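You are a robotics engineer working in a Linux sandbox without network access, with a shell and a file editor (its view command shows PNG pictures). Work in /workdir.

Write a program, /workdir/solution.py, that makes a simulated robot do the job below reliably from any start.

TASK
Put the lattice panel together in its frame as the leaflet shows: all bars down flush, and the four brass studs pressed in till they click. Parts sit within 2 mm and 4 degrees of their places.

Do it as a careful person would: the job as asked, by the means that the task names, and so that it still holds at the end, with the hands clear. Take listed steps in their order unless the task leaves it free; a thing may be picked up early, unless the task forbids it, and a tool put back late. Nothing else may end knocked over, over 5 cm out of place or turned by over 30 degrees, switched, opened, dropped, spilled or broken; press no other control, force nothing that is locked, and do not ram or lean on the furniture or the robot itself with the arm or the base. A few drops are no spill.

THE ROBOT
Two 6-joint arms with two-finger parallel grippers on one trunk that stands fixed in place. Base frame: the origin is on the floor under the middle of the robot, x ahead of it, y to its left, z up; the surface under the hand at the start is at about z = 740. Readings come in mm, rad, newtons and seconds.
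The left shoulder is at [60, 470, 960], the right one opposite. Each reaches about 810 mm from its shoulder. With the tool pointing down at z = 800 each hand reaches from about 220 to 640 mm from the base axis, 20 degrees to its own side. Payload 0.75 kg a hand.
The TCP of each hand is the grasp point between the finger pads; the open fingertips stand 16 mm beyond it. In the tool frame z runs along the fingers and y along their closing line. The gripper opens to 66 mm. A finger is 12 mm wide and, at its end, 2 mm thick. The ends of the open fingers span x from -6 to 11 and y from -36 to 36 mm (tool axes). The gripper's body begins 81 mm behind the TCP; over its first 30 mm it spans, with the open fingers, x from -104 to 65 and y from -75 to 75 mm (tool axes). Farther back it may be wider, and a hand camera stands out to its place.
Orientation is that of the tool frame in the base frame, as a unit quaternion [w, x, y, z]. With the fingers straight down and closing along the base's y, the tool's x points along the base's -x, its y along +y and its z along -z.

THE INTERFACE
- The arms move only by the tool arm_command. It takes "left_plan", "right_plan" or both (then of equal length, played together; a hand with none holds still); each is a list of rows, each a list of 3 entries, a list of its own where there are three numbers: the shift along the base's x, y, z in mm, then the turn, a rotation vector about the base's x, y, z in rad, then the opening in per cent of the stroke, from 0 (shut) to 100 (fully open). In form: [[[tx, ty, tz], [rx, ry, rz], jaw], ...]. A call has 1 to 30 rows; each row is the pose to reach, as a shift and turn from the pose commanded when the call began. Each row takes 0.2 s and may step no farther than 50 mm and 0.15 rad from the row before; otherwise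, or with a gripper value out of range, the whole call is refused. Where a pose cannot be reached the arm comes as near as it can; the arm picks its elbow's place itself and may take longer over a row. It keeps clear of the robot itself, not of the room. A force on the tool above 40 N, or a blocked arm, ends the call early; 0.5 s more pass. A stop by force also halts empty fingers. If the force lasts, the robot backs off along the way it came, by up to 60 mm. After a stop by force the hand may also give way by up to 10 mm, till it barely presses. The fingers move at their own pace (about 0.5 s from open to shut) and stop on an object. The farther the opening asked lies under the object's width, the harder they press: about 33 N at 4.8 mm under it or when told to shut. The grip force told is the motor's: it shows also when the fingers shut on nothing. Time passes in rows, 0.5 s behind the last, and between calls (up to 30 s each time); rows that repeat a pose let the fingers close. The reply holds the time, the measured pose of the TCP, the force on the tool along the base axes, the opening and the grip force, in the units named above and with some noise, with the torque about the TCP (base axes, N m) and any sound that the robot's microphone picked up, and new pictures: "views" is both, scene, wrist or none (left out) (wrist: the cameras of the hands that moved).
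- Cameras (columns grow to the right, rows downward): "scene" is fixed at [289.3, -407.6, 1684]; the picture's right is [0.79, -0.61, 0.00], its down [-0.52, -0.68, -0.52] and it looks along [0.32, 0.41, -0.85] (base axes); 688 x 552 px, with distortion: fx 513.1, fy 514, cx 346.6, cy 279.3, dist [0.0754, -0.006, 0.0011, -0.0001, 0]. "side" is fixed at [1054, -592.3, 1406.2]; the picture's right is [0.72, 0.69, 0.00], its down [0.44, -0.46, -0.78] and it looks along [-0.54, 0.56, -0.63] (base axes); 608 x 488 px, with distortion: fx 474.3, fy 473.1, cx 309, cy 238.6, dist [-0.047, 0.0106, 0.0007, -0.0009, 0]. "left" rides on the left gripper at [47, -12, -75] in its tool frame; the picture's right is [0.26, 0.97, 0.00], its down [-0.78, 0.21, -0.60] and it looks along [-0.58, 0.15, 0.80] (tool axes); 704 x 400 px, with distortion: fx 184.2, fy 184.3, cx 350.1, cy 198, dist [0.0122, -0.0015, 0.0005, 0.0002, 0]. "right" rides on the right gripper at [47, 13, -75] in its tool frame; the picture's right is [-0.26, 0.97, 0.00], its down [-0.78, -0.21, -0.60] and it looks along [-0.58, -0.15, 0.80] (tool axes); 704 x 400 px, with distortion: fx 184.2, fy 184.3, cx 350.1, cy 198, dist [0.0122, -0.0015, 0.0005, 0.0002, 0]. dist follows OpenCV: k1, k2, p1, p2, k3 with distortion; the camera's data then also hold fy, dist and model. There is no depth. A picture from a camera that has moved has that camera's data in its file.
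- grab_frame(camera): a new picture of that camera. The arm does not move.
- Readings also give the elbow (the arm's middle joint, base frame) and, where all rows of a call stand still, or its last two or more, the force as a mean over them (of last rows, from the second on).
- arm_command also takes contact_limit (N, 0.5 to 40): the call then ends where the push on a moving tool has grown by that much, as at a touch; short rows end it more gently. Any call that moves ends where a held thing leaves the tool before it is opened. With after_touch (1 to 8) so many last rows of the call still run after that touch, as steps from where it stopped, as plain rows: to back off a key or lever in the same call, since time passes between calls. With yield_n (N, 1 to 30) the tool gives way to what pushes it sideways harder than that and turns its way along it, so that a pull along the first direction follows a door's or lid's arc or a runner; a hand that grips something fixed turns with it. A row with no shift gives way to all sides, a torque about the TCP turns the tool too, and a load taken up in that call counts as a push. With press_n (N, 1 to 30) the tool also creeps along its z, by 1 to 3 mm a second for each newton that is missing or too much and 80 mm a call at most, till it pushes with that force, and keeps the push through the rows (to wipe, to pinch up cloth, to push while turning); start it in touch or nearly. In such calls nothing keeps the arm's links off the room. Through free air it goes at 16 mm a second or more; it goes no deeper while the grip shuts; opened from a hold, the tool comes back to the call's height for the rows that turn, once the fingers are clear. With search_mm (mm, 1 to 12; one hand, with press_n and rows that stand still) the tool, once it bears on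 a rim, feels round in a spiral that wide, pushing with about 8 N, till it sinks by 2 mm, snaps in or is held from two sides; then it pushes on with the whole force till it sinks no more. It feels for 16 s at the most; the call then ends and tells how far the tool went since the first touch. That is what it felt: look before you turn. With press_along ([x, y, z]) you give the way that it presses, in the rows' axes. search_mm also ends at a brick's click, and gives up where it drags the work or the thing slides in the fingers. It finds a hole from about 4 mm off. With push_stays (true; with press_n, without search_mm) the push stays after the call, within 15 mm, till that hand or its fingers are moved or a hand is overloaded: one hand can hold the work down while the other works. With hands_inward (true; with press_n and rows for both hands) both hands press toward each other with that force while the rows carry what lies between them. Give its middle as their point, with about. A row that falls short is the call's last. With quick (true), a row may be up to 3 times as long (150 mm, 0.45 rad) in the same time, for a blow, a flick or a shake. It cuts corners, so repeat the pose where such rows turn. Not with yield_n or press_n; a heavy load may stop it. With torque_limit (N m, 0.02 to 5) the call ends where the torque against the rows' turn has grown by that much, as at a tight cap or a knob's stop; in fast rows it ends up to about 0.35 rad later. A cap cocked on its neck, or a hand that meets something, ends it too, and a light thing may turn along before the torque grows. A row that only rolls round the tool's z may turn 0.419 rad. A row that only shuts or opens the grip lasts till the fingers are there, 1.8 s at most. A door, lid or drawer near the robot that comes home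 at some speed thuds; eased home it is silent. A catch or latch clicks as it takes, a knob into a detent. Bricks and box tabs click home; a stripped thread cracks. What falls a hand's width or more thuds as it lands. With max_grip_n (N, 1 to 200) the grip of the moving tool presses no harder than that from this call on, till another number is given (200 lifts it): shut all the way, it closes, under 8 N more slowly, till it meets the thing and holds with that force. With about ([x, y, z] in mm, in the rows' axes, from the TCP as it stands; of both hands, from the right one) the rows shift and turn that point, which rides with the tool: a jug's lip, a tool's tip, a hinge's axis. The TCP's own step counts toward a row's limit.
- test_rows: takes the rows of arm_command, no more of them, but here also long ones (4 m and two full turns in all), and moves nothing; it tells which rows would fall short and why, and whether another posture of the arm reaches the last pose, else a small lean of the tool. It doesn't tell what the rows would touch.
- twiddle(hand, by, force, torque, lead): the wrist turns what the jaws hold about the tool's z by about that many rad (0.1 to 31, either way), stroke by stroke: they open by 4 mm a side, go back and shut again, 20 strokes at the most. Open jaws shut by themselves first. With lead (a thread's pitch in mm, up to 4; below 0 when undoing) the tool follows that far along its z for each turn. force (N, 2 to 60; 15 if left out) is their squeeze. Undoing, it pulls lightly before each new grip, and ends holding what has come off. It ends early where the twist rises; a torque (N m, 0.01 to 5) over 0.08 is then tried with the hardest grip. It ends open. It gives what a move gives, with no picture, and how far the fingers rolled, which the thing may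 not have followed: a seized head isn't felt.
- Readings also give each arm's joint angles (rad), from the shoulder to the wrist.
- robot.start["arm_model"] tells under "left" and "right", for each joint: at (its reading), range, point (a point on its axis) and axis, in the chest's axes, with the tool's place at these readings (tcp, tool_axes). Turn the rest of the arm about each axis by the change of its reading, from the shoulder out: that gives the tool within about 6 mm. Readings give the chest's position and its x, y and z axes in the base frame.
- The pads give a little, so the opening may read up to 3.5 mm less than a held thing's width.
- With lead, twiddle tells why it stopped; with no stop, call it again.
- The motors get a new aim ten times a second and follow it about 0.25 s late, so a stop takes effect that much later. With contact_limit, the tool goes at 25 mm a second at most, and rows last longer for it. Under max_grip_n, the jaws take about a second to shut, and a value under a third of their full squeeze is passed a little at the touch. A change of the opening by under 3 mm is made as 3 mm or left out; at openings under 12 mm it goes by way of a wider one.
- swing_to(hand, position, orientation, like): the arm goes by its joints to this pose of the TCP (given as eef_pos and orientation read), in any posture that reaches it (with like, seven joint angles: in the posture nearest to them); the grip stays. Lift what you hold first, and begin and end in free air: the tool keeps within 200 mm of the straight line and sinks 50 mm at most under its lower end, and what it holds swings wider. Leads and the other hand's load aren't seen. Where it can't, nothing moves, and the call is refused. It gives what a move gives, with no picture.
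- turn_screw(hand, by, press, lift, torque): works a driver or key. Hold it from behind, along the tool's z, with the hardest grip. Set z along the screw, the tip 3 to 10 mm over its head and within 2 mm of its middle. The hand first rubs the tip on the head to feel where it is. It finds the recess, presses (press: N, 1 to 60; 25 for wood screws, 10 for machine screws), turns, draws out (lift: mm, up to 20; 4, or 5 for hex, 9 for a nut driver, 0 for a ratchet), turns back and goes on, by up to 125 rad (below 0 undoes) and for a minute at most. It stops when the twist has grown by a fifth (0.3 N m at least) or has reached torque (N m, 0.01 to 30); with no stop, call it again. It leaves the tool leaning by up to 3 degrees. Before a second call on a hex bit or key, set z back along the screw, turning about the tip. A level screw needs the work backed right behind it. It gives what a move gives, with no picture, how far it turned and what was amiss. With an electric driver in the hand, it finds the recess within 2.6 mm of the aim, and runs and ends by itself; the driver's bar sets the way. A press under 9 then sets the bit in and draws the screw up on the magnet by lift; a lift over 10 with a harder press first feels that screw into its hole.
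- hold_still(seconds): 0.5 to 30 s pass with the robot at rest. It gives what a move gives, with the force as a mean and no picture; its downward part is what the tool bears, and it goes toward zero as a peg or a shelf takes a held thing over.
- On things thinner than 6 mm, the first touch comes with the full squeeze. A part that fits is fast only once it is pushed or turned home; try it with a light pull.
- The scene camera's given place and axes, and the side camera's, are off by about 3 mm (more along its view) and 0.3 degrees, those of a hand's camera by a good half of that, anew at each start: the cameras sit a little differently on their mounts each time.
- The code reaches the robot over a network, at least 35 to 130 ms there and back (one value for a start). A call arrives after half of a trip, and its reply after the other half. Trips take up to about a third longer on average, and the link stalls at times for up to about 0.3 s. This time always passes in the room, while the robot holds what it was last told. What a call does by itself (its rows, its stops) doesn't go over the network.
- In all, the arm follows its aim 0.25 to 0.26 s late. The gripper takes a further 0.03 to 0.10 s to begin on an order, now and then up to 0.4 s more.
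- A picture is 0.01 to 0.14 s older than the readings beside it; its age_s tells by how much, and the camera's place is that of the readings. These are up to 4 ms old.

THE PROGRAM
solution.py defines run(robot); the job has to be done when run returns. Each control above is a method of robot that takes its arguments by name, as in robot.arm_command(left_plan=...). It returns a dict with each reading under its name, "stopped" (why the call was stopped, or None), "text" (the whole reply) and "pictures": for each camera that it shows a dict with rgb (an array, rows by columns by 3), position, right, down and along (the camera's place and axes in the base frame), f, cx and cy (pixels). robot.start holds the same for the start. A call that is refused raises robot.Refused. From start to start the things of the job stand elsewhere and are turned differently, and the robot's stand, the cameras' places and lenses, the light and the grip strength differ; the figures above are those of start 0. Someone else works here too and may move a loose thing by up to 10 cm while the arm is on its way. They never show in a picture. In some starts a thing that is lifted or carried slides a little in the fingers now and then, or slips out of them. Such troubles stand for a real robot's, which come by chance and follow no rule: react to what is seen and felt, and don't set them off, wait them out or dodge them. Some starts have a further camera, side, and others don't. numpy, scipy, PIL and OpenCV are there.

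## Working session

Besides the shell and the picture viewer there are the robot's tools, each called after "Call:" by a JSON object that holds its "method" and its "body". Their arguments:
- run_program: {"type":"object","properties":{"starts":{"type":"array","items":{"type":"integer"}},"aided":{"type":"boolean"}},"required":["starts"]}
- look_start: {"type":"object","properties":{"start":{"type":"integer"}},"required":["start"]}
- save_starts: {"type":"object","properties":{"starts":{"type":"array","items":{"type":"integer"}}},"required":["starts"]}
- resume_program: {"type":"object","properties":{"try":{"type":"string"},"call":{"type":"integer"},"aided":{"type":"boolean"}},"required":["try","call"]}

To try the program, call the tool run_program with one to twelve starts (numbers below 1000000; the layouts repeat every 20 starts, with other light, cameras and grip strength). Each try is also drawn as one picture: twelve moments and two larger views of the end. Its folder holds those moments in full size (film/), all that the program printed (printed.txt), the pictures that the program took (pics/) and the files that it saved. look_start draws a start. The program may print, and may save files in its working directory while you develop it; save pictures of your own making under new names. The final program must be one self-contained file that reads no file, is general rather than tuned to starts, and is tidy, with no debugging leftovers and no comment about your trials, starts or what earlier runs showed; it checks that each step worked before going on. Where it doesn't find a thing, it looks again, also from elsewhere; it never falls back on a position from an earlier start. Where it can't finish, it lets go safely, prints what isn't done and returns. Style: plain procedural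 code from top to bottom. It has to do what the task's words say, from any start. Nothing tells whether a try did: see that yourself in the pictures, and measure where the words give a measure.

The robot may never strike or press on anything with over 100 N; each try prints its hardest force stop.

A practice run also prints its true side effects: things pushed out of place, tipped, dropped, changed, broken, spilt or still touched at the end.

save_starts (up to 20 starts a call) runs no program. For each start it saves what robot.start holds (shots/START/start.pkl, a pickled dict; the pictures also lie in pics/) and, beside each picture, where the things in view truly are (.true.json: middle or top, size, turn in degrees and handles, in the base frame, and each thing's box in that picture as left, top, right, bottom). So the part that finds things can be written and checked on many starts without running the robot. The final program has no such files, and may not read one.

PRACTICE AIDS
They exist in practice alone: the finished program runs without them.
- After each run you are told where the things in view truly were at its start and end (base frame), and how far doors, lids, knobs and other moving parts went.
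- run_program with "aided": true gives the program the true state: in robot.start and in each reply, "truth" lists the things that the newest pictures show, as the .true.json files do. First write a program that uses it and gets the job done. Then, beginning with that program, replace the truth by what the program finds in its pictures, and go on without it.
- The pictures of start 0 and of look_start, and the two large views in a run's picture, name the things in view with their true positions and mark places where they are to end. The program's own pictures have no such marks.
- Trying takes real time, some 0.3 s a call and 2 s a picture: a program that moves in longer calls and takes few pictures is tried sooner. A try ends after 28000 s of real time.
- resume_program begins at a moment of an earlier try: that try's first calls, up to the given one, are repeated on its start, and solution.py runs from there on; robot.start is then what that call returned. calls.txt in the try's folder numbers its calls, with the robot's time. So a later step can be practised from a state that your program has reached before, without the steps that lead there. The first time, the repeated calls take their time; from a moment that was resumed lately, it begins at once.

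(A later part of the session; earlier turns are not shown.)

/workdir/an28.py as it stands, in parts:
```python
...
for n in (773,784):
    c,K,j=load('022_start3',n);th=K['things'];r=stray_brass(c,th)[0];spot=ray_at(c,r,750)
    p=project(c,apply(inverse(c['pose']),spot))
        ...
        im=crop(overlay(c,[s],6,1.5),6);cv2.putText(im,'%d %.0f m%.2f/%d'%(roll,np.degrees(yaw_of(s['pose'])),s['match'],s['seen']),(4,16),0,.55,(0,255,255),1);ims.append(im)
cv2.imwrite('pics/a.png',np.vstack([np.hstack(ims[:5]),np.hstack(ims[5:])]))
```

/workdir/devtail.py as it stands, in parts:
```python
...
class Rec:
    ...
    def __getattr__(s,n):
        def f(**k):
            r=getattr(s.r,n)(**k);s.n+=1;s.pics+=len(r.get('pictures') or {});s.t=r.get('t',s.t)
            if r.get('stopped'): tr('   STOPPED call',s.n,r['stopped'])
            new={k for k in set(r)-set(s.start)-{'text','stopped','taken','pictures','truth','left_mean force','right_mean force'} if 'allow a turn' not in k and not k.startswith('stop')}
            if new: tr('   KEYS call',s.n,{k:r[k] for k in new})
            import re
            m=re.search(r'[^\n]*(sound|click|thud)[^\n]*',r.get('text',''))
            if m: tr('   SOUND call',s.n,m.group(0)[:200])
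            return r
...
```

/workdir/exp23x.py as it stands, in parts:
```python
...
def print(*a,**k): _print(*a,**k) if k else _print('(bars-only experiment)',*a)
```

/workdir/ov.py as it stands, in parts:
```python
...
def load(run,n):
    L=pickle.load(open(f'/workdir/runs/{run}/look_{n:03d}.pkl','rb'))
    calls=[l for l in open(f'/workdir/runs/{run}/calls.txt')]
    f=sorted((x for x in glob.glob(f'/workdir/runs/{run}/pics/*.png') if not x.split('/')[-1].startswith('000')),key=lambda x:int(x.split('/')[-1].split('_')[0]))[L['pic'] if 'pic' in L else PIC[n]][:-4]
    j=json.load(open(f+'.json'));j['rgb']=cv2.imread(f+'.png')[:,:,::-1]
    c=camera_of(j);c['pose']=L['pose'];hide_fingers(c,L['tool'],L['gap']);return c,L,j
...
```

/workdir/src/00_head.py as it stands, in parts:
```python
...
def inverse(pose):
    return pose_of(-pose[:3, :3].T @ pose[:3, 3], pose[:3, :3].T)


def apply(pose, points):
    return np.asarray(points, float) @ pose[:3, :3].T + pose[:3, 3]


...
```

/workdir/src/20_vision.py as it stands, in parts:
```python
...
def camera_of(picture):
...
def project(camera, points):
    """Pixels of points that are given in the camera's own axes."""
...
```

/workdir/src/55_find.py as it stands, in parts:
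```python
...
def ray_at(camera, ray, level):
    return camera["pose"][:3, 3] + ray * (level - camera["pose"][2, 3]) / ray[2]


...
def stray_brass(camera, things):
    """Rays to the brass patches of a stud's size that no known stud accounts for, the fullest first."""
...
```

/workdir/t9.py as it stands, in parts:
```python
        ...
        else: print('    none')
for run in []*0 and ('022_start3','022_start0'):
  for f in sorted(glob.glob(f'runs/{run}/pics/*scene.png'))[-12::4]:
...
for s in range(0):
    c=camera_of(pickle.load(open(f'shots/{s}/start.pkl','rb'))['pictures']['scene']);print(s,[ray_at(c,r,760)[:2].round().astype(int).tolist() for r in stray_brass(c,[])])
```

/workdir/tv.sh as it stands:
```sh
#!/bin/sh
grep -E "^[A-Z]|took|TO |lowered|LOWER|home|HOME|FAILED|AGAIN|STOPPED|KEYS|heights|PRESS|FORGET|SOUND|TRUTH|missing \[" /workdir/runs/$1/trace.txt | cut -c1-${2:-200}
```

Call:
{"method": "run_program", "body": {"starts": [2,4,5,7], "aided": true}}

```text
start 2: the program crashed; ended at 402 s after 224 calls; force stops 0; side effects: none; picture: runs/025_start2/film.png
truly, at the start (base frame, mm): long teak bar middle [605.0, -189.0, 752.0], turned -1.0 degrees; long teak bar middle [550.0, -237.0, 752.0], turned 0.0 degrees; long teak bar middle [612.0, -274.0, 752.0], turned 0.0 degrees; long teak bar middle [629.0, -329.0, 752.0], turned -2.0 degrees; short ash bar middle [437.0, 404.0, 752.0], turned -115.0 degrees; short ash bar middle [523.0, 422.0, 752.0], turned -94.0 degrees; short ash bar middle [564.0, 364.0, 752.0], turned -90.0 degrees; short ash bar middle [606.0, 379.0, 752.0], turned -97.0 degrees; short ash bar middle [664.0, 355.0, 752.0], turned -87.0 degrees; short ash bar middle [702.0, 376.0, 752.0],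 turned -89.0 degrees; brass stud middle [509.0, -380.0, 758.0], turned -90.0 degrees; brass stud middle [561.0, -380.0, 758.0], turned -90.0 degrees; brass stud middle [613.0, -380.0, 758.0], turned -90.0 degrees; brass stud middle [665.0, -380.0, 758.0], turned -90.0 degrees; tool tray middle [395.0, -700.0, 757.0], turned -90.0 degrees; pocket level middle [467.0, -700.0, 760.0], turned -87.0 degrees
truly, at the end (base frame, mm): long teak bar middle [605.0, -189.0, 752.0], turned -1.0 degrees; long teak bar middle [550.0, -237.0, 752.0], turned 0.0 degrees; long teak bar middle [612.0, -274.0, 752.0], turned 0.0 degrees; long teak bar middle [629.0, -329.0, 752.0], turned -2.0 degrees; short ash bar middle [437.0, 404.0, 752.0], turned -115.0 degrees; short ash bar middle [523.0, 422.0, 752.0], turned -94.0 degrees; short ash bar middle [564.0, 364.0, 752.0], turned -90.0 degrees; short ash bar middle [606.0, 379.0, 752.0], turned -97.0 degrees; short ash bar middle [664.0, 355.0, 752.0], turned -87.0 degrees; short ash bar middle [702.0, 376.0, 752.0], turned -89.0 degrees; brass stud middle [472.0, -380.0, 754.0], turned -91.0 degrees; brass stud middle [486.0, -47.0, 751.0], turned 3.0 degrees; brass stud middle [613.0, -380.0, 758.0], turned -90.0 degrees; brass stud middle [665.0, -380.0, 758.0], turned -90.0 degrees; tool tray middle [395.0, -700.0, 757.0], turned -90.0 degrees; pocket level middle [467.0, -700.0, 760.0], turned -87.0 degrees
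Traceback (most recent call last):
  File "solution.py", line 1678, in run
    make_way(arms,things,arm);DROP.append(0);take(arm,things,part,hold);DROP.clear();forget(things,part)
                                             ~~~~^^^^^^^^^^^^^^^^^^^^^^
  File "solution.py", line 1597, in g
    if pre: pre(*a,**k)
            ~~~^^^^^^^^
  File "solution.py", line 1610, in pre_take
    tr('TAKE call',arm['robot'].n,'t %.0f'%arm['robot'].t,part['kind'],part['pose'][:3,3],arm['hand'],'k=%d L=%.0f w=%.0f'%(round(hold['pads'][0]/42),np.degrees(np.arccos(-hold['pose'][2,2].clip(-1,1))),hold['width']),angles(part['pose']@hold['take']),'strain %.1f'%strain(arm,part['pose']@hold['take'],[t for t in things if t is not part],hold['opening']));FOCUS.update(part=part,place=part['pose'])
                   ~~~^^^^^^^^^
TypeError: 'NoneType' object is not subscriptable

start 4: the program crashed; ended at 437 s after 237 calls; force stops 0; side effects: none; picture: runs/025_start4/film.png
truly, at the start (base frame, mm): long teak bar middle [611.0, -187.0, 752.0], turned 2.0 degrees; long teak bar middle [582.0, -228.0, 752.0], turned 0.0 degrees; long teak bar middle [624.0, -277.0, 752.0], turned -1.0 degrees; long teak bar middle [595.0, -322.0, 752.0], turned -2.0 degrees; short ash bar middle [427.0, 373.0, 752.0], turned -80.0 degrees; short ash bar middle [491.0, 385.0, 752.0], turned -91.0 degrees; short ash bar middle [554.0, 401.0, 752.0], turned -82.0 degrees; short ash bar middle [619.0, 363.0, 752.0], turned -91.0 degrees; short ash bar middle [656.0, 364.0, 752.0], turned -91.0 degrees; short ash bar middle [726.0, 386.0, 752.0], turned -81.0 degrees; brass stud middle [509.0, -380.0, 758.0], turned -90.0 degrees; brass stud middle [561.0, -380.0, 758.0], turned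 -90.0 degrees; brass stud middle [613.0, -380.0, 758.0], turned -90.0 degrees; brass stud middle [665.0, -380.0, 758.0], turned -90.0 degrees; lattice frame middle [572.0, 40.0, 752.0], turned -90.0 degrees
truly, at the end (base frame, mm): long teak bar middle [611.0, -188.0, 752.0], turned 2.0 degrees; long teak bar middle [582.0, -228.0, 752.0], turned 0.0 degrees; long teak bar middle [624.0, -277.0, 752.0], turned -1.0 degrees; long teak bar middle [595.0, -322.0, 752.0], turned -2.0 degrees; short ash bar middle [427.0, 373.0, 752.0], turned -80.0 degrees; short ash bar middle [491.0, 385.0, 752.0], turned -91.0 degrees; short ash bar middle [554.0, 401.0, 752.0], turned -82.0 degrees; short ash bar middle [619.0, 363.0, 752.0], turned -91.0 degrees; short ash bar middle [656.0, 364.0, 752.0], turned -91.0 degrees; short ash bar middle [726.0, 386.0, 752.0], turned -81.0 degrees; brass stud middle [482.0, -170.0, 751.0], turned -86.0 degrees; brass stud middle [561.0, -380.0, 758.0], turned -90.0 degrees; brass stud middle [613.0, -380.0, 758.0], turned -90.0 degrees; brass stud middle [665.0, -380.0, 758.0], turned -90.0 degrees; tool tray middle [395.0, -700.0, 757.0], turned -90.0 degrees; pocket level middle [467.0, -700.0, 760.0], turned -87.0 degrees
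Traceback (most recent call last):
  File "solution.py", line 1678, in run
    make_way(arms,things,arm);DROP.append(0);take(arm,things,part,hold);DROP.clear();forget(things,part)
                                             ~~~~^^^^^^^^^^^^^^^^^^^^^^
  File "solution.py", line 1597, in g
    if pre: pre(*a,**k)
            ~~~^^^^^^^^
  File "solution.py", line 1610, in pre_take
    tr('TAKE call',arm['robot'].n,'t %.0f'%arm['robot'].t,part['kind'],part['pose'][:3,3],arm['hand'],'k=%d L=%.0f w=%.0f'%(round(hold['pads'][0]/42),np.degrees(np.arccos(-hold['pose'][2,2].clip(-1,1))),hold['width']),angles(part['pose']@hold['take']),'strain %.1f'%strain(arm,part['pose']@hold['take'],[t for t in things if t is not part],hold['opening']));FOCUS.update(part=part,place=part['pose'])
                   ~~~^^^^^^^^^
TypeError: 'NoneType' object is not subscriptable

start 5: the program ran to its end; ended at 301 s after 172 calls; force stops 0; side effects: none; picture: runs/025_start5/film.png
truly, at the start (base frame, mm): long teak bar middle [577.0, -180.0, 752.0], turned 1.0 degrees; long teak bar middle [591.0, -223.0, 752.0], turned -1.0 degrees; long teak bar middle [477.0, -272.0, 752.0], turned -4.0 degrees; long teak bar middle [648.0, -321.0, 752.0], turned 2.0 degrees; short ash bar middle [363.0, 344.0, 752.0], turned -65.0 degrees; short ash bar middle [488.0, 355.0, 752.0], turned -97.0 degrees; short ash bar middle [546.0, 381.0, 752.0], turned -95.0 degrees; short ash bar middle [623.0, 415.0, 752.0], turned -89.0 degrees; short ash bar middle [656.0, 364.0, 752.0], turned -91.0 degrees; short ash bar middle [709.0, 424.0, 752.0], turned -89.0 degrees; brass stud middle [509.0, -380.0, 758.0], turned -90.0 degrees; brass stud middle [561.0, -380.0, 758.0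], turned -90.0 degrees; brass stud middle [613.0, -380.0, 758.0], turned -90.0 degrees; brass stud middle [665.0, -380.0, 758.0], turned -90.0 degrees; lattice frame middle [572.0, 40.0, 752.0], turned -90.0 degrees
truly, at the end (base frame, mm): long teak bar middle [577.0, -180.0, 752.0], turned 1.0 degrees; long teak bar middle [591.0, -223.0, 752.0], turned -1.0 degrees; long teak bar middle [391.0, 41.0, 752.0], turned 90.0 degrees; long teak bar middle [648.0, -321.0, 752.0], turned 2.0 degrees; short ash bar middle [353.0, 335.0, 747.0], turned -87.0 degrees; short ash bar middle [488.0, 355.0, 752.0], turned -97.0 degrees; short ash bar middle [546.0, 381.0, 752.0], turned -95.0 degrees; short ash bar middle [623.0, 415.0, 752.0], turned -89.0 degrees; short ash bar middle [656.0, 364.0, 752.0], turned -91.0 degrees; short ash bar middle [709.0, 424.0, 752.0], turned -89.0 degrees; brass stud middle [509.0, -380.0, 758.0], turned -90.0 degrees; brass stud middle [561.0, -380.0, 758.0], turned -90.0 degrees; brass stud middle [613.0, -380.0, 758.0], turned -90.0 degrees; brass stud middle [665.0, -380.0, 758.0], turned -90.0 degrees; tool tray middle [395.0, -700.0, 757.0], turned -90.0 degrees; pocket level middle [467.0, -700.0, 760.0], turned -87.0 degrees

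start 7: the program crashed; ended at 148 s after 90 calls; force stops 0; side effects: none; picture: runs/025_start7/film.png
truly, at the start (base frame, mm): long teak bar middle [638.0, -182.0, 752.0], turned 0.0 degrees; long teak bar middle [605.0, -237.0, 752.0], turned 2.0 degrees; long teak bar middle [625.0, -278.0, 752.0], turned 3.0 degrees; long teak bar middle [603.0, -325.0, 752.0], turned -3.0 degrees; short ash bar middle [368.0, 316.0, 752.0], turned -91.0 degrees; short ash bar middle [483.0, 405.0, 752.0], turned -81.0 degrees; short ash bar middle [576.0, 371.0, 752.0], turned -91.0 degrees; short ash bar middle [615.0, 356.0, 752.0], turned -86.0 degrees; short ash bar middle [659.0, 387.0, 752.0], turned -90.0 degrees; short ash bar middle [701.0, 405.0, 752.0], turned -92.0 degrees; brass stud middle [509.0, -380.0, 758.0], turned -90.0 degrees; brass stud middle [561.0, -380.0, 758.0], turned -90.0 degrees; brass stud middle [613.0, -380.0, 758.0], turned -90.0 degrees; brass stud middle [665.0, -380.0, 758.0], turned -90.0 degrees; lattice frame middle [572.0, 40.0, 752.0], turned -90.0 degrees
truly, at the end (base frame, mm): long teak bar middle [638.0, -182.0, 752.0], turned 0.0 degrees; long teak bar middle [600.0, -204.0, 752.0], turned -1.0 degrees; long teak bar middle [625.0, -278.0, 752.0], turned 3.0 degrees; long teak bar middle [603.0, -325.0, 752.0], turned -3.0 degrees; short ash bar middle [331.0, 317.0, 747.0], turned -96.0 degrees; short ash bar middle [483.0, 405.0, 752.0], turned -81.0 degrees; short ash bar middle [576.0, 371.0, 752.0], turned -91.0 degrees; short ash bar middle [615.0, 356.0, 752.0], turned -86.0 degrees; short ash bar middle [659.0, 387.0, 752.0], turned -90.0 degrees; short ash bar middle [701.0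, 405.0, 752.0], turned -92.0 degrees; brass stud middle [509.0, -380.0, 758.0], turned -90.0 degrees; brass stud middle [561.0, -380.0, 758.0], turned -90.0 degrees; brass stud middle [613.0, -380.0, 758.0], turned -90.0 degrees; brass stud middle [665.0, -380.0, 758.0], turned -90.0 degrees; tool tray middle [395.0, -700.0, 757.0], turned -90.0 degrees; pocket level middle [467.0, -700.0, 760.0], turned -87.0 degrees
Traceback (most recent call last):
  File "solution.py", line 1697, in run
    make_way(arms,things,arm);DROP.append([35,35,-35,-35][n%4]);take(arm,things,part,hold);DROP.clear();forget(things,part)
                                                                ~~~~^^^^^^^^^^^^^^^^^^^^^^
  File "solution.py", line 1597, in g
    if pre: pre(*a,**k)
            ~~~^^^^^^^^
  File "solution.py", line 1610, in pre_take
    tr('TAKE call',arm['robot'].n,'t %.0f'%arm['robot'].t,part['kind'],part['pose'][:3,3],arm['hand'],'k=%d L=%.0f w=%.0f'%(round(hold['pads'][0]/42),np.degrees(np.arccos(-hold['pose'][2,2].clip(-1,1))),hold['width']),angles(part['pose']@hold['take']),'strain %.1f'%strain(arm,part['pose']@hold['take'],[t for t in things if t is not part],hold['opening']));FOCUS.update(part=part,place=part['pose'])
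                   ~~~^^^^^^^^^
TypeError: 'NoneType' object is not subscriptable
```

```bash
cd /workdir; for s in 2 4 5 7; do ls -l --time-style=full-iso runs/025_start$s/look_007.pkl runs/025_start$s/drv.pkl | awk '{print $7,$9}'; done; for s in 2 4; do echo == $s; ./tv.sh 025_start$s | grep -v -E "TRUTH brass stud \[(561|613|665).0, -380"; done
```

```text
16:53:02.830797001 runs/025_start2/drv.pkl
16:45:06.675045992 runs/025_start2/look_007.pkl
16:53:42.886013831 runs/025_start4/drv.pkl
16:45:05.418207737 runs/025_start4/look_007.pkl
16:51:04.189247693 runs/025_start5/drv.pkl
16:45:05.647293744 runs/025_start5/look_007.pkl
16:47:42.218740031 runs/025_start7/drv.pkl
16:45:02.390600508 runs/025_start7/look_007.pkl
== 2
SURVEY call 2 - 5 missing [0, 0, 0] gone  new fr(578,51,-90) ho(592,-372,-0) st(514,-372,-0) st(566,-372,-0) st(618,-372,-0) st(670,-372,-0) sh(441,417,65) sh(613,393,83) sh(570,377,90) sh(671,368,93)
LOOK ROUND 5
  missing [0, 0, 0]
TAKE call 18 t 40 stud [ 514.3 -368.9  758. ] right k=0 L=15 w=21 head -30 lean 15 roll 0 strain 3.1
DROPPED 0 True
  took False 0.0 
  FORGET st(514,-369,-0)
  TRUTH brass stud [472.0, -380.0, 754.0] yaw -91.0 tilt 180 [740.0, 768.0]
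SURVEY call 32 - 33 missing [0, 0, 1] gone  new 
LOOK ROUND 33
  missing [0, 0, 1]
  TRUTH brass stud [472.0, -380.0, 754.0] yaw -91.0 tilt 180 [740.0, 768.0]
SURVEY call 58 - 59 missing [0, 0, 1] gone  new 
LOOK ROUND 59
  missing [0, 0, 1]
  TRUTH brass stud [472.0, -380.0, 754.0] yaw -91.0 tilt 180 [740.0, 768.0]
SURVEY call 82 - 83 missing [0, 0, 1] gone  new 
LOOK ROUND 83
  missing [0, 0, 1]
  TRUTH brass stud [472.0, -380.0, 754.0] yaw -91.0 tilt 180 [740.0, 768.0]
SURVEY call 108 - 109 missing [0, 0, 1] gone  new 
LOOK ROUND 109
  missing [0, 0, 1]
TAKE call 136 t 243 stud [ 566.7 -368.9  758. ] right k=0 L=15 w=21 head -0 lean 15 roll 0 strain 3.0
DROPPED 0 True
  took False 0.0 
  FORGET st(566,-369,-0)
  TRUTH brass stud [472.0, -380.0, 754.0] yaw -91.0 tilt 180 [740.0, 768.0]
  TRUTH brass stud [560.0, -380.0, 758.0] yaw -93.0 tilt 0 [744.0, 772.0]
FOUND STUD [ 563.9 -368.8  771.7] tilt 180 yaw -0 m 1.00/28
SURVEY call 149 - 152 missing [0, 0, 1] gone  new st(564,-369,-0 ROLLED -1.0)
TAKE call 152 t 263 stud [ 563.9 -368.8  771.7] right k=0 L=120 w=21 head 105 lean 60 roll 0 strain 3.1
  took False 30.0 
  TRUTH brass stud [472.0, -380.0, 754.0] yaw -91.0 tilt 180 [740.0, 768.0]
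  TRUTH brass stud [560.0, -379.0, 758.0] yaw -106.0 tilt 0 [744.0, 772.0]
SURVEY call 165 - 166 missing [0, 0, 1] gone  new 
TAKE call 166 t 295 stud [ 566.3 -374.6  771.7] right k=0 L=120 w=21 head 103 lean 60 roll 0 strain 3.1
   STOPPED call 173 stopped in row 3 (right hand): the held thing left the tool; the commanded pose is now the measured one
  MOVE FAILED
  took False 0.0 
SET ASIDE
  FORGET st(567,-374,-8 ROLLED -1.0)
  TRUTH brass stud [472.0, -380.0, 754.0] yaw -91.0 tilt 180 [740.0, 768.0]
  TRUTH brass stud [561.0, -381.0, 758.0] yaw -114.0 tilt 0 [744.0, 772.0]
FOUND STUD [ 565.9 -369.6  758.8] tilt 0 yaw -0 m 1.00/28
SURVEY call 181 - 184 missing [0, 0, 1] gone  new st(566,-370,-0)
TAKE call 184 t 334 stud [ 565.9 -369.6  758.8] right k=0 L=15 w=21 head -0 lean 15 roll 0 strain 2.2
  took True 19.2 
  TO [ 466.5 -101.7] roll 0 head 45 lean 15 roll 0 True strain 0.0
  lowered True call 203
TAKE call 204 t 364 stud [ 466.5 -101.7  766. ] left k=0 L=40 w=21 head -60 lean 40 roll 0 strain 2.0
DROPPED 0 True
  took False 0.0 
  FORGET st(466,-101,45)
  TRUTH brass stud [472.0, -380.0, 754.0] yaw -91.0 tilt 180 [740.0, 768.0]
  TRUTH brass stud [486.0, -47.0, 751.0] yaw 3.0 tilt 90 [738.0, 763.0]
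FOUND STUD [492.5 -36.4 750.3] tilt 90 yaw 2 m 0.86/28
SURVEY call 220 - 223 missing [0, 0, 1] gone  new st(492,-36,2 ROLLED 0.0)
NO PLAN
END call 224 t 402 cpu 43
== 4
SURVEY call 2 - 5 missing [0, 0, 0] gone  new fr(581,41,-90) ho(595,-381,-0) st(517,-381,-0) st(569,-381,-0) st(621,-381,-0) st(673,-381,-0) sh(436,376,100) sh(629,366,89) sh(564,403,98) sh(666,366,89
LOOK ROUND 5
  missing [0, 0, 0]
TAKE call 18 t 39 stud [ 517.  -378.8  758. ] right k=0 L=15 w=21 head 45 lean 15 roll 0 strain 3.1
DROPPED 0 True
  took False 0.0 
  FORGET st(517,-379,-0)
  TRUTH brass stud [514.0, -381.0, 772.0] yaw -90.0 tilt 0 [758.0, 786.0]
FOUND STUD [ 528.  -377.8  767.1] tilt 63 yaw -63 m 0.58/33
SURVEY call 31 - 34 missing [0, 0, 0] gone  new st(528,-378,-63 ROLLED 0.5)
TAKE call 34 t 60 stud [ 528.  -377.8  767.1] right k=0 L=15 w=21 head -153 lean -47 roll -0 strain 0.6
  took True 19.4 
  TO [ 469.6 -111.9] roll 0 head 45 lean 15 roll 0 True strain 0.3
  lowered True call 61
TAKE call 62 t 109 stud [ 469.6 -111.9  766. ] left k=0 L=40 w=21 head -60 lean 40 roll 0 strain 2.1
DROPPED 0 True
  took False 0.0 
  FORGET st(468,-116,135)
  TRUTH brass stud [371.0, -258.0, 751.0] yaw 44.0 tilt 90 [736.0, 765.0]
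FOUND STUD [ 379.3 -256.8  750.3] tilt 90 yaw -138 m 0.76/29
SURVEY call 75 - 78 missing [0, 0, 0] gone  new st(379,-257,-138 ROLLED 0.0)
TAKE call 78 t 134 stud [ 379.3 -256.8  750.3] right k=0 L=50 w=21 head 132 lean -40 roll -0 strain 0.0
  took True 19.5 
  TO [ 469.6 -111.9] roll 0 head -30 lean 50 roll 0 True strain 0.4
  lowered True call 100
TAKE call 101 t 175 stud [ 469.6 -111.9  766. ] left k=0 L=40 w=21 head -60 lean 40 roll 0 strain 2.1
DROPPED 0 True
  took False 0.0 
  FORGET st(469,-111,60)
  TRUTH brass stud [461.0, -112.0, 766.0] yaw -65.0 tilt 0 [751.0, 780.0]
FOUND STUD [ 468.5 -112.1  777.7] tilt 180 yaw -0 m 0.90/29
SURVEY call 115 - 118 missing [0, 0, 0] gone  new st(469,-112,-0 ROLLED -1.0)
TAKE call 118 t 203 stud [ 468.5 -112.1  777.7] right k=0 L=130 w=21 head 90 lean 50 roll 0 strain 3.1
  took True 19.1 
  TO [401.8  41.3] roll 90 head 180 lean -40 roll 0 False strain 0.2
  FORGET st(402,41,90 ROLLED 0.0)
  lowered True call 135
  TRUTH brass stud [406.0, 30.0, 751.0] yaw -89.0 tilt 90 [737.0, 765.0]
FOUND STUD [415.2  30.8 750.3] tilt 90 yaw -90 m 0.89/27
SURVEY call 138 - 141 missing [0, 0, 0] gone  new st(415,31,-90 ROLLED 0.0)
TAKE call 142 t 262 stud [415.2  30.8 750.3] right k=0 L=50 w=21 head -180 lean -40 roll -0 strain 0.2
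  took True 19.2 
  TO [ 469.6 -111.9] roll 0 head -30 lean 50 roll 0 True strain 0.4
  lowered True call 169
TAKE call 170 t 311 stud [ 469.6 -111.9  766. ] left k=0 L=40 w=21 head -60 lean 40 roll 0 strain 2.2
DROPPED 0 True
  took False 0.0 
  FORGET st(469,-111,60)
  TRUTH brass stud [370.0, -130.0, 749.0] yaw -141.0 tilt 59 [729.0, 769.0]
FOUND STUD [ 383.3 -130.8  749.1] tilt 63 yaw -64 m 0.85/26
SURVEY call 184 - 187 missing [0, 0, 0] gone  new st(383,-131,-64 ROLLED 0.5)
TAKE call 187 t 338 stud [ 383.3 -130.8  749.1] right k=0 L=20 w=21 head -154 lean -42 roll -0 strain 1.0
  took False 29.8 
  TRUTH brass stud [372.0, -125.0, 750.0] yaw -152.0 tilt 90 [735.0, 765.0]
  survey 203 - 204 missing [0, 0, 0] gone  new 
TAKE call 204 t 368 stud [ 383.3 -131.5  749.1] right k=0 L=20 w=21 head -156 lean -42 roll -0 strain 0.9
  FORGET st(383,-131,-66 ROLLED 0.5)
  took False 29.8 
  TRUTH brass stud [372.0, -125.0, 750.0] yaw -152.0 tilt 90 [735.0, 765.0]
FOUND STUD [ 381.2 -123.9  750.3] tilt 90 yaw 28 m 0.73/33
SURVEY call 210 - 213 missing [0, 0, 0] gone  new st(381,-124,28 ROLLED 0.0)
TAKE call 213 t 390 stud [ 381.2 -123.9  750.3] right k=0 L=50 w=21 head 118 lean 40 roll 0 strain 0.5
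  took True 19.1 
  TO [ 469.6 -111.9] roll 0 head 180 lean -50 roll 0 True strain 0.1
   STOPPED call 226 stopped in row 23 (right hand): the held thing left the tool; the commanded pose is now the measured one
   KEYS call 226 {'heard': 'thud'}
   SOUND call 226 heard: thud
  TRAVEL FAILED
  LOWER FAILED call 227 0.0
SET ASIDE
  FORGET st(430,-152,84)
  TRUTH brass stud [482.0, -170.0, 751.0] yaw -86.0 tilt 90 [736.0, 765.0]
FOUND STUD [ 491.4 -169.5  750.3] tilt 90 yaw -87 m 0.84/31
SURVEY call 233 - 236 missing [0, 0, 0] gone  new st(491,-170,-87 ROLLED 0.0)
NO PLAN
END call 237 t 437 cpu 34
```

```bash
cd /workdir; for s in 5 7; do echo == $s; ./tv.sh 025_start$s | grep -v -E "TRUTH brass stud"; done
```

```text
== 5
SURVEY call 2 - 5 missing [0, 0, 0] gone  new fr(574,39,-90) ho(588,-381,-0) st(510,-381,-0) st(562,-381,-0) st(614,-381,-0) st(666,-381,-0) sh(490,354,82) sh(365,342,115) sh(658,362,89) sh(624,414,91
LOOK ROUND 5
  missing [0, 0, 0]
TAKE call 18 t 41 long [ 479.  -273.1  752. ] right k=0 L=10 w=14 head -4 lean 10 roll 0 strain 0.0
DROPPED 35 True
  took False 0.0 
  FORGET lo(479,-273,176)
SURVEY call 32 - 33 missing [0, 0, 0] gone  new lo(475,-295,-1)
TAKE call 33 t 61 short [364.7 343.1 752. ] left k=0 L=5 w=14 head 115 lean 5 roll 0 strain 0.6
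DROPPED 35 True
  took False 0.0 
  FORGET sh(365,342,115)
SURVEY call 53 - 54 missing [0, 0, 0] gone  new sh(347,332,107)
TAKE call 54 t 94 long [ 475.4 -295.4  752. ] right k=0 L=5 w=14 head -1 lean 5 roll 0 strain 0.0
DROPPED -35 True
  took False 0.0 
  FORGET lo(475,-296,-1)
SURVEY call 67 - 68 missing [0, 0, 0] gone  new lo(476,-311,4)
TAKE call 68 t 114 short [347.1 332.4 752. ] left k=0 L=10 w=14 head 107 lean 10 roll 0 strain 0.7
  MOVE FAILED
DROPPED -35 False
  took False 0.0 
  FORGET sh(347,332,107)
  TRUTH short ash bar [353.0, 335.0, 747.0] yaw -87.0 tilt 90 [740.0, 754.0]
SURVEY call 80 - 81 missing [0, 0, 0] gone  new sh(347,327,92)
TAKE call 81 t 135 long [ 475.7 -311.3  752. ] right k=0 L=5 w=14 head 4 lean 5 roll 0 strain 0.0
DROPPED 35 True
  took False 0.0 
  FORGET lo(475,-312,4)
  TRUTH long teak bar [472.0, -273.0, 747.0] yaw 2.0 tilt 90 [740.0, 754.0]
  TRUTH short ash bar [353.0, 335.0, 747.0] yaw -87.0 tilt 90 [740.0, 754.0]
SURVEY call 96 - 97 missing [0, 0, 0] gone  new lo(474,-273,-178 ROLLED 0.0)
TAKE call 97 t 157 long [ 474.1 -272.9  747. ] right k=0 L=60 w=28 head 92 lean -30 roll 0 strain 0.1
  took True 26.4 
  TO [394.7  39.1] roll 10 head -0 lean 50 roll 0 False strain 0.3
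  FORGET lo(395,39,90 ROLLED 1.0)
  lowered True call 114
  TRUTH short ash bar [353.0, 335.0, 747.0] yaw -87.0 tilt 90 [740.0, 754.0]
SURVEY call 116 - 117 missing [0, 0, 0] gone  new lo(394,39,90)
TAKE call 117 t 196 short [346.9 326.6 752. ] left k=0 L=15 w=14 head 92 lean 15 roll 0 strain 0.6
  FORGET sh(347,327,92)
  took False 24.9 
  FORGET sh(347,327,92)
  TRUTH short ash bar [353.0, 335.0, 747.0] yaw -87.0 tilt 90 [740.0, 754.0]
SURVEY call 121 - 122 missing [0, 0, 0] gone  new sh(347,327,92)
TAKE call 122 t 206 long [394.5  38.5 752. ] right k=0 L=15 w=14 head 90 lean 15 roll 0 strain 0.1
DROPPED -35 True
  took False 0.0 
  FORGET lo(394,39,90)
  TRUTH long teak bar [393.0, 41.0, 747.0] yaw -89.0 tilt 90 [740.0, 754.0]
  TRUTH short ash bar [353.0, 335.0, 747.0] yaw -87.0 tilt 90 [740.0, 754.0]
SURVEY call 134 - 135 missing [0, 0, 0] gone  new lo(395,40,-89 ROLLED 0.0)
TAKE call 135 t 229 long [394.8  40.3 747. ] right k=0 L=50 w=28 head 1 lean 40 roll 0 strain 0.3
  took False 33.9 DOUBTED
  TRUTH long teak bar [393.0, 41.0, 747.0] yaw -89.0 tilt 90 [740.0, 754.0]
  TRUTH short ash bar [353.0, 335.0, 747.0] yaw -87.0 tilt 90 [740.0, 754.0]
  survey 139 - 140 missing [0, 0, 0] gone  new 
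TAKE call 140 t 242 long [394.7  40.4 747. ] right k=0 L=50 w=28 head 1 lean 40 roll 0 strain 0.3
  took True 26.4 
  TO [394.7  39.1] roll 10 head 180 lean -40 roll 0 False strain 0.2
  FORGET lo(395,39,90 ROLLED 1.0)
  lowered True call 162
  TRUTH short ash bar [353.0, 335.0, 747.0] yaw -87.0 tilt 90 [740.0, 754.0]
SURVEY call 165 - 166 missing [0, 0, 0] gone  new lo(393,40,90)
TAKE call 166 t 290 short [347.  326.9 752. ] left k=0 L=15 w=14 head 92 lean 15 roll 0 strain 0.6
  FORGET sh(347,327,92)
  took False 24.9 
  FORGET sh(347,327,92)
  TRUTH short ash bar [353.0, 335.0, 747.0] yaw -87.0 tilt 90 [740.0, 754.0]
SURVEY call 170 - 171 missing [0, 0, 0] gone  new sh(347,327,92)
  TRUTH short ash bar [353.0, 335.0, 747.0] yaw -87.0 tilt 90 [740.0, 754.0]
END call 172 t 300 cpu 21
== 7
SURVEY call 2 - 5 missing [0, 0, 0] gone  new fr(570,39,-90) ho(584,-380,-0) st(506,-380,-0) st(558,-380,-0) st(610,-380,-0) st(662,-380,-0) sh(367,315,88) sh(657,386,89) sh(482,405,98) sh(699,404,88)
LOOK ROUND 5
  missing [0, 0, 0]
TAKE call 18 t 39 long [ 602.3 -238.6  752. ] right k=0 L=15 w=14 head 2 lean 15 roll 0 strain 0.0
DROPPED 35 True
  took False 0.0 
  FORGET lo(602,-239,2)
SURVEY call 30 - 31 missing [0, 0, 0] gone  new lo(600,-217,0)
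TAKE call 31 t 56 short [366.5 315.7 752. ] left k=0 L=15 w=14 head 88 lean 15 roll 0 strain 0.6
DROPPED 35 True
  took False 0.0 
  FORGET sh(367,315,88)
  TRUTH short ash bar [331.0, 317.0, 747.0] yaw -96.0 tilt 90 [740.0, 754.0]
SURVEY call 47 - 48 missing [0, 0, 0] gone  new sh(325,309,83)
TAKE call 48 t 83 long [ 600.2 -216.6  752. ] right k=-1 L=5 w=14 head 0 lean 5 roll 0 strain 0.2
  MOVE FAILED
DROPPED -35 False
  took False 0.0 
  FORGET lo(601,-217,0)
  TRUTH short ash bar [331.0, 317.0, 747.0] yaw -96.0 tilt 90 [740.0, 754.0]
SURVEY call 62 - 63 missing [0, 0, 0] gone  new lo(600,-217,0)
TAKE call 63 t 104 short [324.5 308.6 752. ] left k=0 L=15 w=14 head 83 lean 15 roll 0 strain 0.6
  FORGET sh(325,309,83)
  took False 25.0 
  FORGET sh(325,309,83)
  TRUTH short ash bar [331.0, 317.0, 747.0] yaw -96.0 tilt 90 [740.0, 754.0]
SURVEY call 67 - 68 missing [0, 0, 0] gone  new sh(325,309,83)
TAKE call 68 t 114 long [ 599.6 -217.5  752. ] right k=-1 L=10 w=14 head 0 lean 10 roll 0 strain 0.0
DROPPED 35 True
  took False 0.0 
  FORGET lo(600,-218,0)
  TRUTH short ash bar [331.0, 317.0, 747.0] yaw -96.0 tilt 90 [740.0, 754.0]
SURVEY call 84 - 85 missing [0, 0, 0] gone  new lo(597,-204,-1)
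TAKE call 85 t 138 short [324.6 308.7 752. ] left k=0 L=15 w=14 head 83 lean 15 roll 0 strain 0.6
  FORGET sh(325,309,83)
  took False 25.0 
  FORGET sh(325,309,83)
  TRUTH short ash bar [331.0, 317.0, 747.0] yaw -96.0 tilt 90 [740.0, 754.0]
SURVEY call 89 - 90 missing [0, 0, 0] gone  new sh(325,309,83)
END call 90 t 147 cpu 13
```

```bash
cd /workdir; grep -E "look|refit|FOUND" runs/025_start2/trace.txt | sed -n 22,50p | cut -c1-150; cat > an29.py <<'EOF'
import sys
sys.argv=['x','r','o','1','1','-'];__name__='x'
exec(open('ov.py').read())
ims=[]
def pics(run): return sorted(glob.glob(f'runs/{run}/pics/*.png'),key=lambda x:int(x.split('/')[-1].split('_')[0]))
def cam(f):
    j=json.load(open(f[:-4]+'.json'));j['rgb']=cv2.imread(f)[:,:,::-1];return camera_of(j),j
def crop(c,j,P,w,label):
    p=project(c,apply(inverse(c['pose']),P));im=cv2.getRectSubPix(j['rgb'][:,:,::-1].copy(),(w,w),tuple(map(float,p)));im=cv2.resize(im,(300,300),interpolation=cv2.INTER_CUBIC);cv2.putText(im,label,(4,16),0,.55,(0,255,255),1);return im
c,j=cam([f for f in pics('025_start2') if 'scene' in f][-1]);ims.append(crop(c,j,[478,-372,750],50,'scene 180'));print([ray_at(c,r,760).round() for r in stray_brass(c,[])])
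ims.append(crop(c,j,[492,-36,750],50,'scene 90'))
for run,n,P in (('025_start2',152,[565,-369,765]),('025_start2',223,[492,-36,750]),('025_start4',34,[520,-378,768]),('025_start4',78,[379,-257,750]),('025_start4',118,[468,-112,770]),('025_start4',141,[415,31,750]),('025_start4',187,[383,-131,750]),('025_start4',189,[383,-131,750]),('025_start4',206,[383,-131,750]),('025_start4',213,[381,-124,750]),('025_start4',236,[491,-170,750])):
    try: c,K,j=load(run,n);ims.append(crop(c,j,P,60,'%s %d'%(run[-1],n)))
    except Exception as e: print(e)
for run,P in (('025_start5',[353,335,750]),('025_start7',[331,317,750])):
    c,j=cam([f for f in pics(run) if 'scene' in f][-1]);ims.append(crop(c,j,P,110,run))
while len(ims)%5: ims.append(ims[0]*0)
cv2.imwrite('pics/a.png',np.vstack([np.hstack(ims[i:i+5]) for i in range(0,len(ims),5)]))
EOF
python3 an29.py
```

```text
  look 39 l m0.81/1030 shift 0.5 1 F [ 2.8 -0.7 -0.4]
  look 41 l m0.79/890 shift 0.4 1 F [-0.8  0.4  0.7]
  look 43 l m0.79/386 shift 1.2 2 F [ 0.2 -1.1 -1.8]
  look 46 r m0.82/1699 shift 0.0 2 F [2.3 3.1 0.2]
  look 48 r m0.79/900 shift 0.4 1 F [ 1.  -0.2 -1.8]
  look 50 r m0.88/1458 shift 0.3 1 F [ 4.1  2.2 -0.6]
  look 52 r m0.83/996 shift 0.4 2 F [-1.9 -0.5 -1.4]
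  look 54 r m0.91/289 shift 0.4 2 F [ 1.1 -0.2 -1.2]
  look 56 r m0.86/760 shift 0.2 2 F [-2.3  0.9 -1. ]
  look 61 l m0.79/1202 shift 0.3 2 F [ 0.  -1.1 -1.3]
  look 63 l m0.84/991 shift 0.1 0 F [-4.6  3.2 -1.5]
  look 65 l m0.80/1045 shift 0.3 1 F [-0.6  1.1  1. ]
  look 67 l m0.79/897 shift 0.1 1 F [-0.5 -1.   0.4]
  look 69 l m0.84/395 shift 0.3 2 F [ 0.5 -0.6 -2.2]
  look 72 r m0.82/1666 shift 0.2 2 F [-4.4 -4.6 -1.9]
  look 74 r m0.80/899 shift 0.3 1 F [-5.3 -3.3 -0.4]
  look 76 r m0.87/1471 shift 0.1 1 F [ 0.9  1.3 -0.6]
  look 78 r m0.82/1024 shift 0.3 3 F [3.7 1.7 0.5]
  look 80 r m0.89/280 shift 0.2 2 F [-1.  -1.4 -0.4]
  look 85 l m0.80/1174 shift 0.1 2 F [-5.1  4.5 -1.5]
  look 87 l m0.84/994 shift 0.2 2 F [ 5.8 -3.5 -1.2]
  look 89 l m0.79/1065 shift 0.3 2 F [ 0.8 -0.5 -0.6]
  look 91 l m0.75/889 shift 0.2 2 F [ 3.1 -0.8  0.4]
  look 93 l m0.79/387 shift 0.3 1 F [ 1.1 -2.9 -0.7]
  look 96 r m0.82/1669 shift 0.2 2 F [-6.2 -6.  -1.3]
  look 98 r m0.79/900 shift 0.3 1 F [-5.9 -3.5 -0.4]
  look 100 r m0.88/1462 shift 0.1 1 F [ 2.2  1.4 -1. ]
  look 102 r m0.82/1000 shift 0.2 1 F [-0.4 -0.1 -0.3]
  look 104 r m0.89/280 shift 0.2 1 F [-2.4 -2.8 -2.1]
[array([ 619., -373.,  760.]), array([ 672., -373.,  760.]), array([491., -40., 760.]), array([861., 207., 760.])]
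[Errno 2] No such file or directory: '/workdir/runs/025_start4/look_206.pkl'
```

View /workdir/pics/a.png

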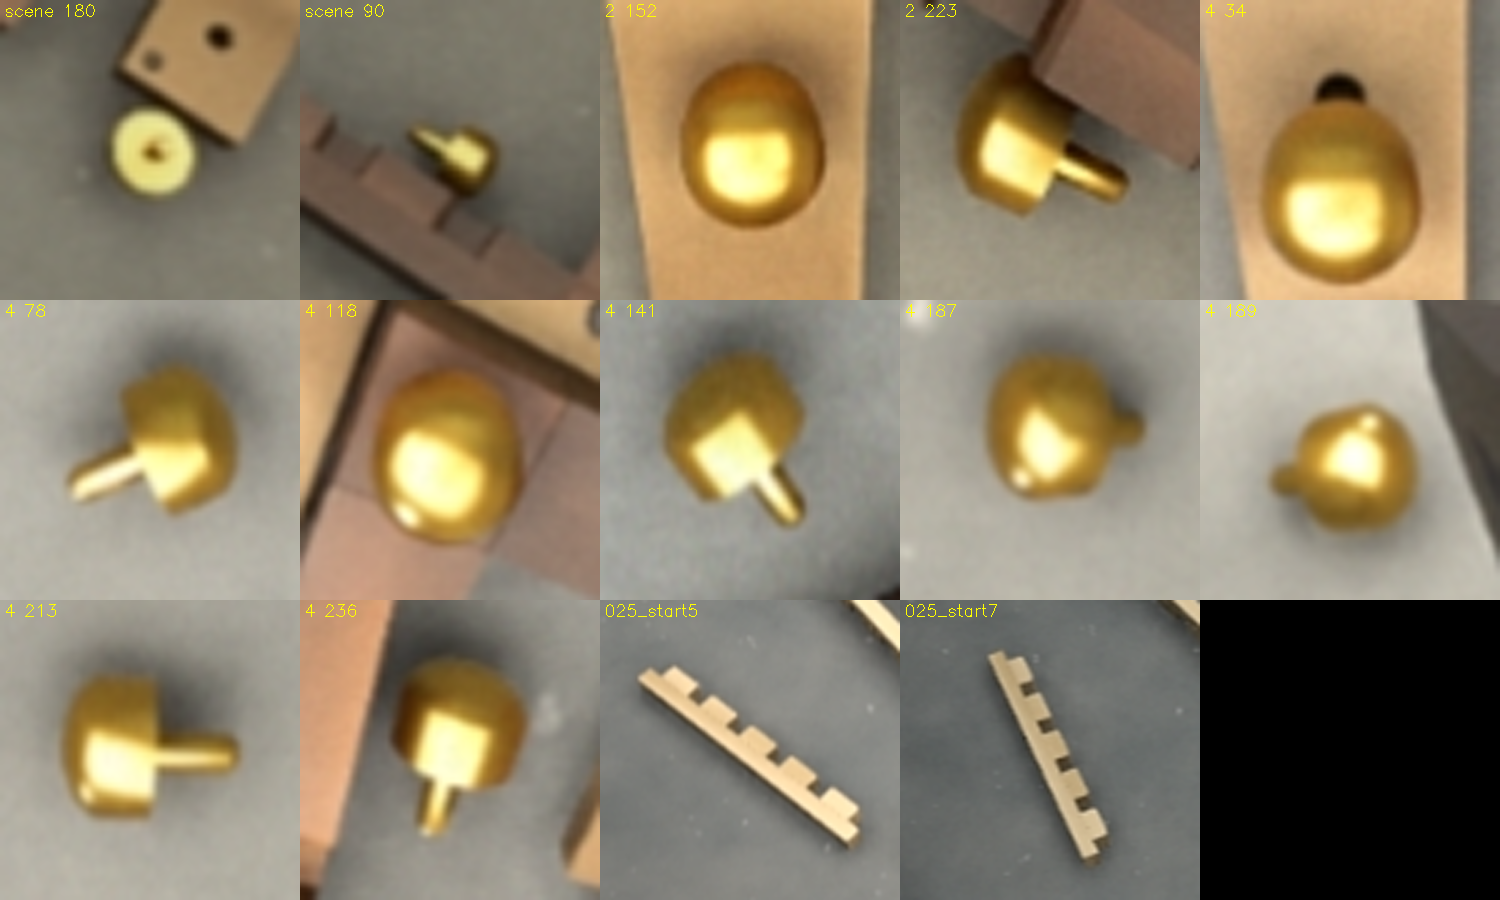

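```bash
cd /workdir; cat > an30.py <<'EOF'
import sys
sys.argv=['x','r','o','1','1','-'];__name__='x'
exec(open('ov.py').read())
ims=[]
def pics(run): return sorted(glob.glob(f'runs/{run}/pics/*.png'),key=lambda x:int(x.split('/')[-1].split('_')[0]))
def cam(f):
    j=json.load(open(f[:-4]+'.json'));j['rgb']=cv2.imread(f)[:,:,::-1];return camera_of(j),j
def crop(c,j,P,w,label):
    r,g,b=c['image'].transpose(2,0,1);s=r+g+b+.3
    y=(g-b-0.6*np.maximum(r-g,0))/s
    m=j['rgb'][:,:,::-1].copy()//2;m[y>.03]=(255,0,0);m[y>.05]=(0,255,0);m[y>.07]=(0,255,255);m[y>.1]=(0,0,255)
    p=project(c,apply(inverse(c['pose']),P));im=cv2.getRectSubPix(m,(w,w),tuple(map(float,p.round()+.5)));im=cv2.resize(im,(300,300),interpolation=cv2.INTER_NEAREST);cv2.putText(im,label,(4,16),0,.55,(255,255,255),1);return im
c,j=cam([f for f in pics('025_start2') if 'scene' in f][-1]);ims.append(crop(c,j,[478,-372,750],50,'scene 180'))
ims.append(crop(c,j,[492,-36,750],50,'scene 90'))
for run,n,P in (('025_start2',152,[565,-369,765]),('025_start2',223,[492,-36,750]),('025_start4',34,[520,-378,768]),('025_start4',78,[379,-257,750]),('025_start4',118,[468,-112,770]),('025_start4',141,[415,31,750]),('025_start4',187,[383,-131,750]),('025_start4',189,[383,-131,750]),('025_start4',213,[381,-124,750]),('025_start4',236,[491,-170,750]),('022_start3',773,[392,-89,750])):
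    c,K,j=load(run,n);ims.append(crop(c,j,P,60,'%s %d'%(run[-1],n)))
c,j=cam([f for f in pics('022_start0') if 'scene' in f][-1]);ims.append(crop(c,j,[572,40,760],220,'0'))
for s in (1,6,8,13,17):
    j=pickle.load(open(f'shots/{s}/start.pkl','rb'))['pictures']['scene'];ims.append(crop(camera_of(j),j,[587,-300,760],150,str(s)))
c,K,j=load('022_start3',775);ims.append(crop(c,j,[572,40,760],300,'lattice'))
while len(ims)%5: ims.append(ims[0]*0)
cv2.imwrite('pics/a.png',np.vstack([np.hstack(ims[i:i+5]) for i in range(0,len(ims),5)]))
EOF
python3 an30.py
```

```text
(no output)
```

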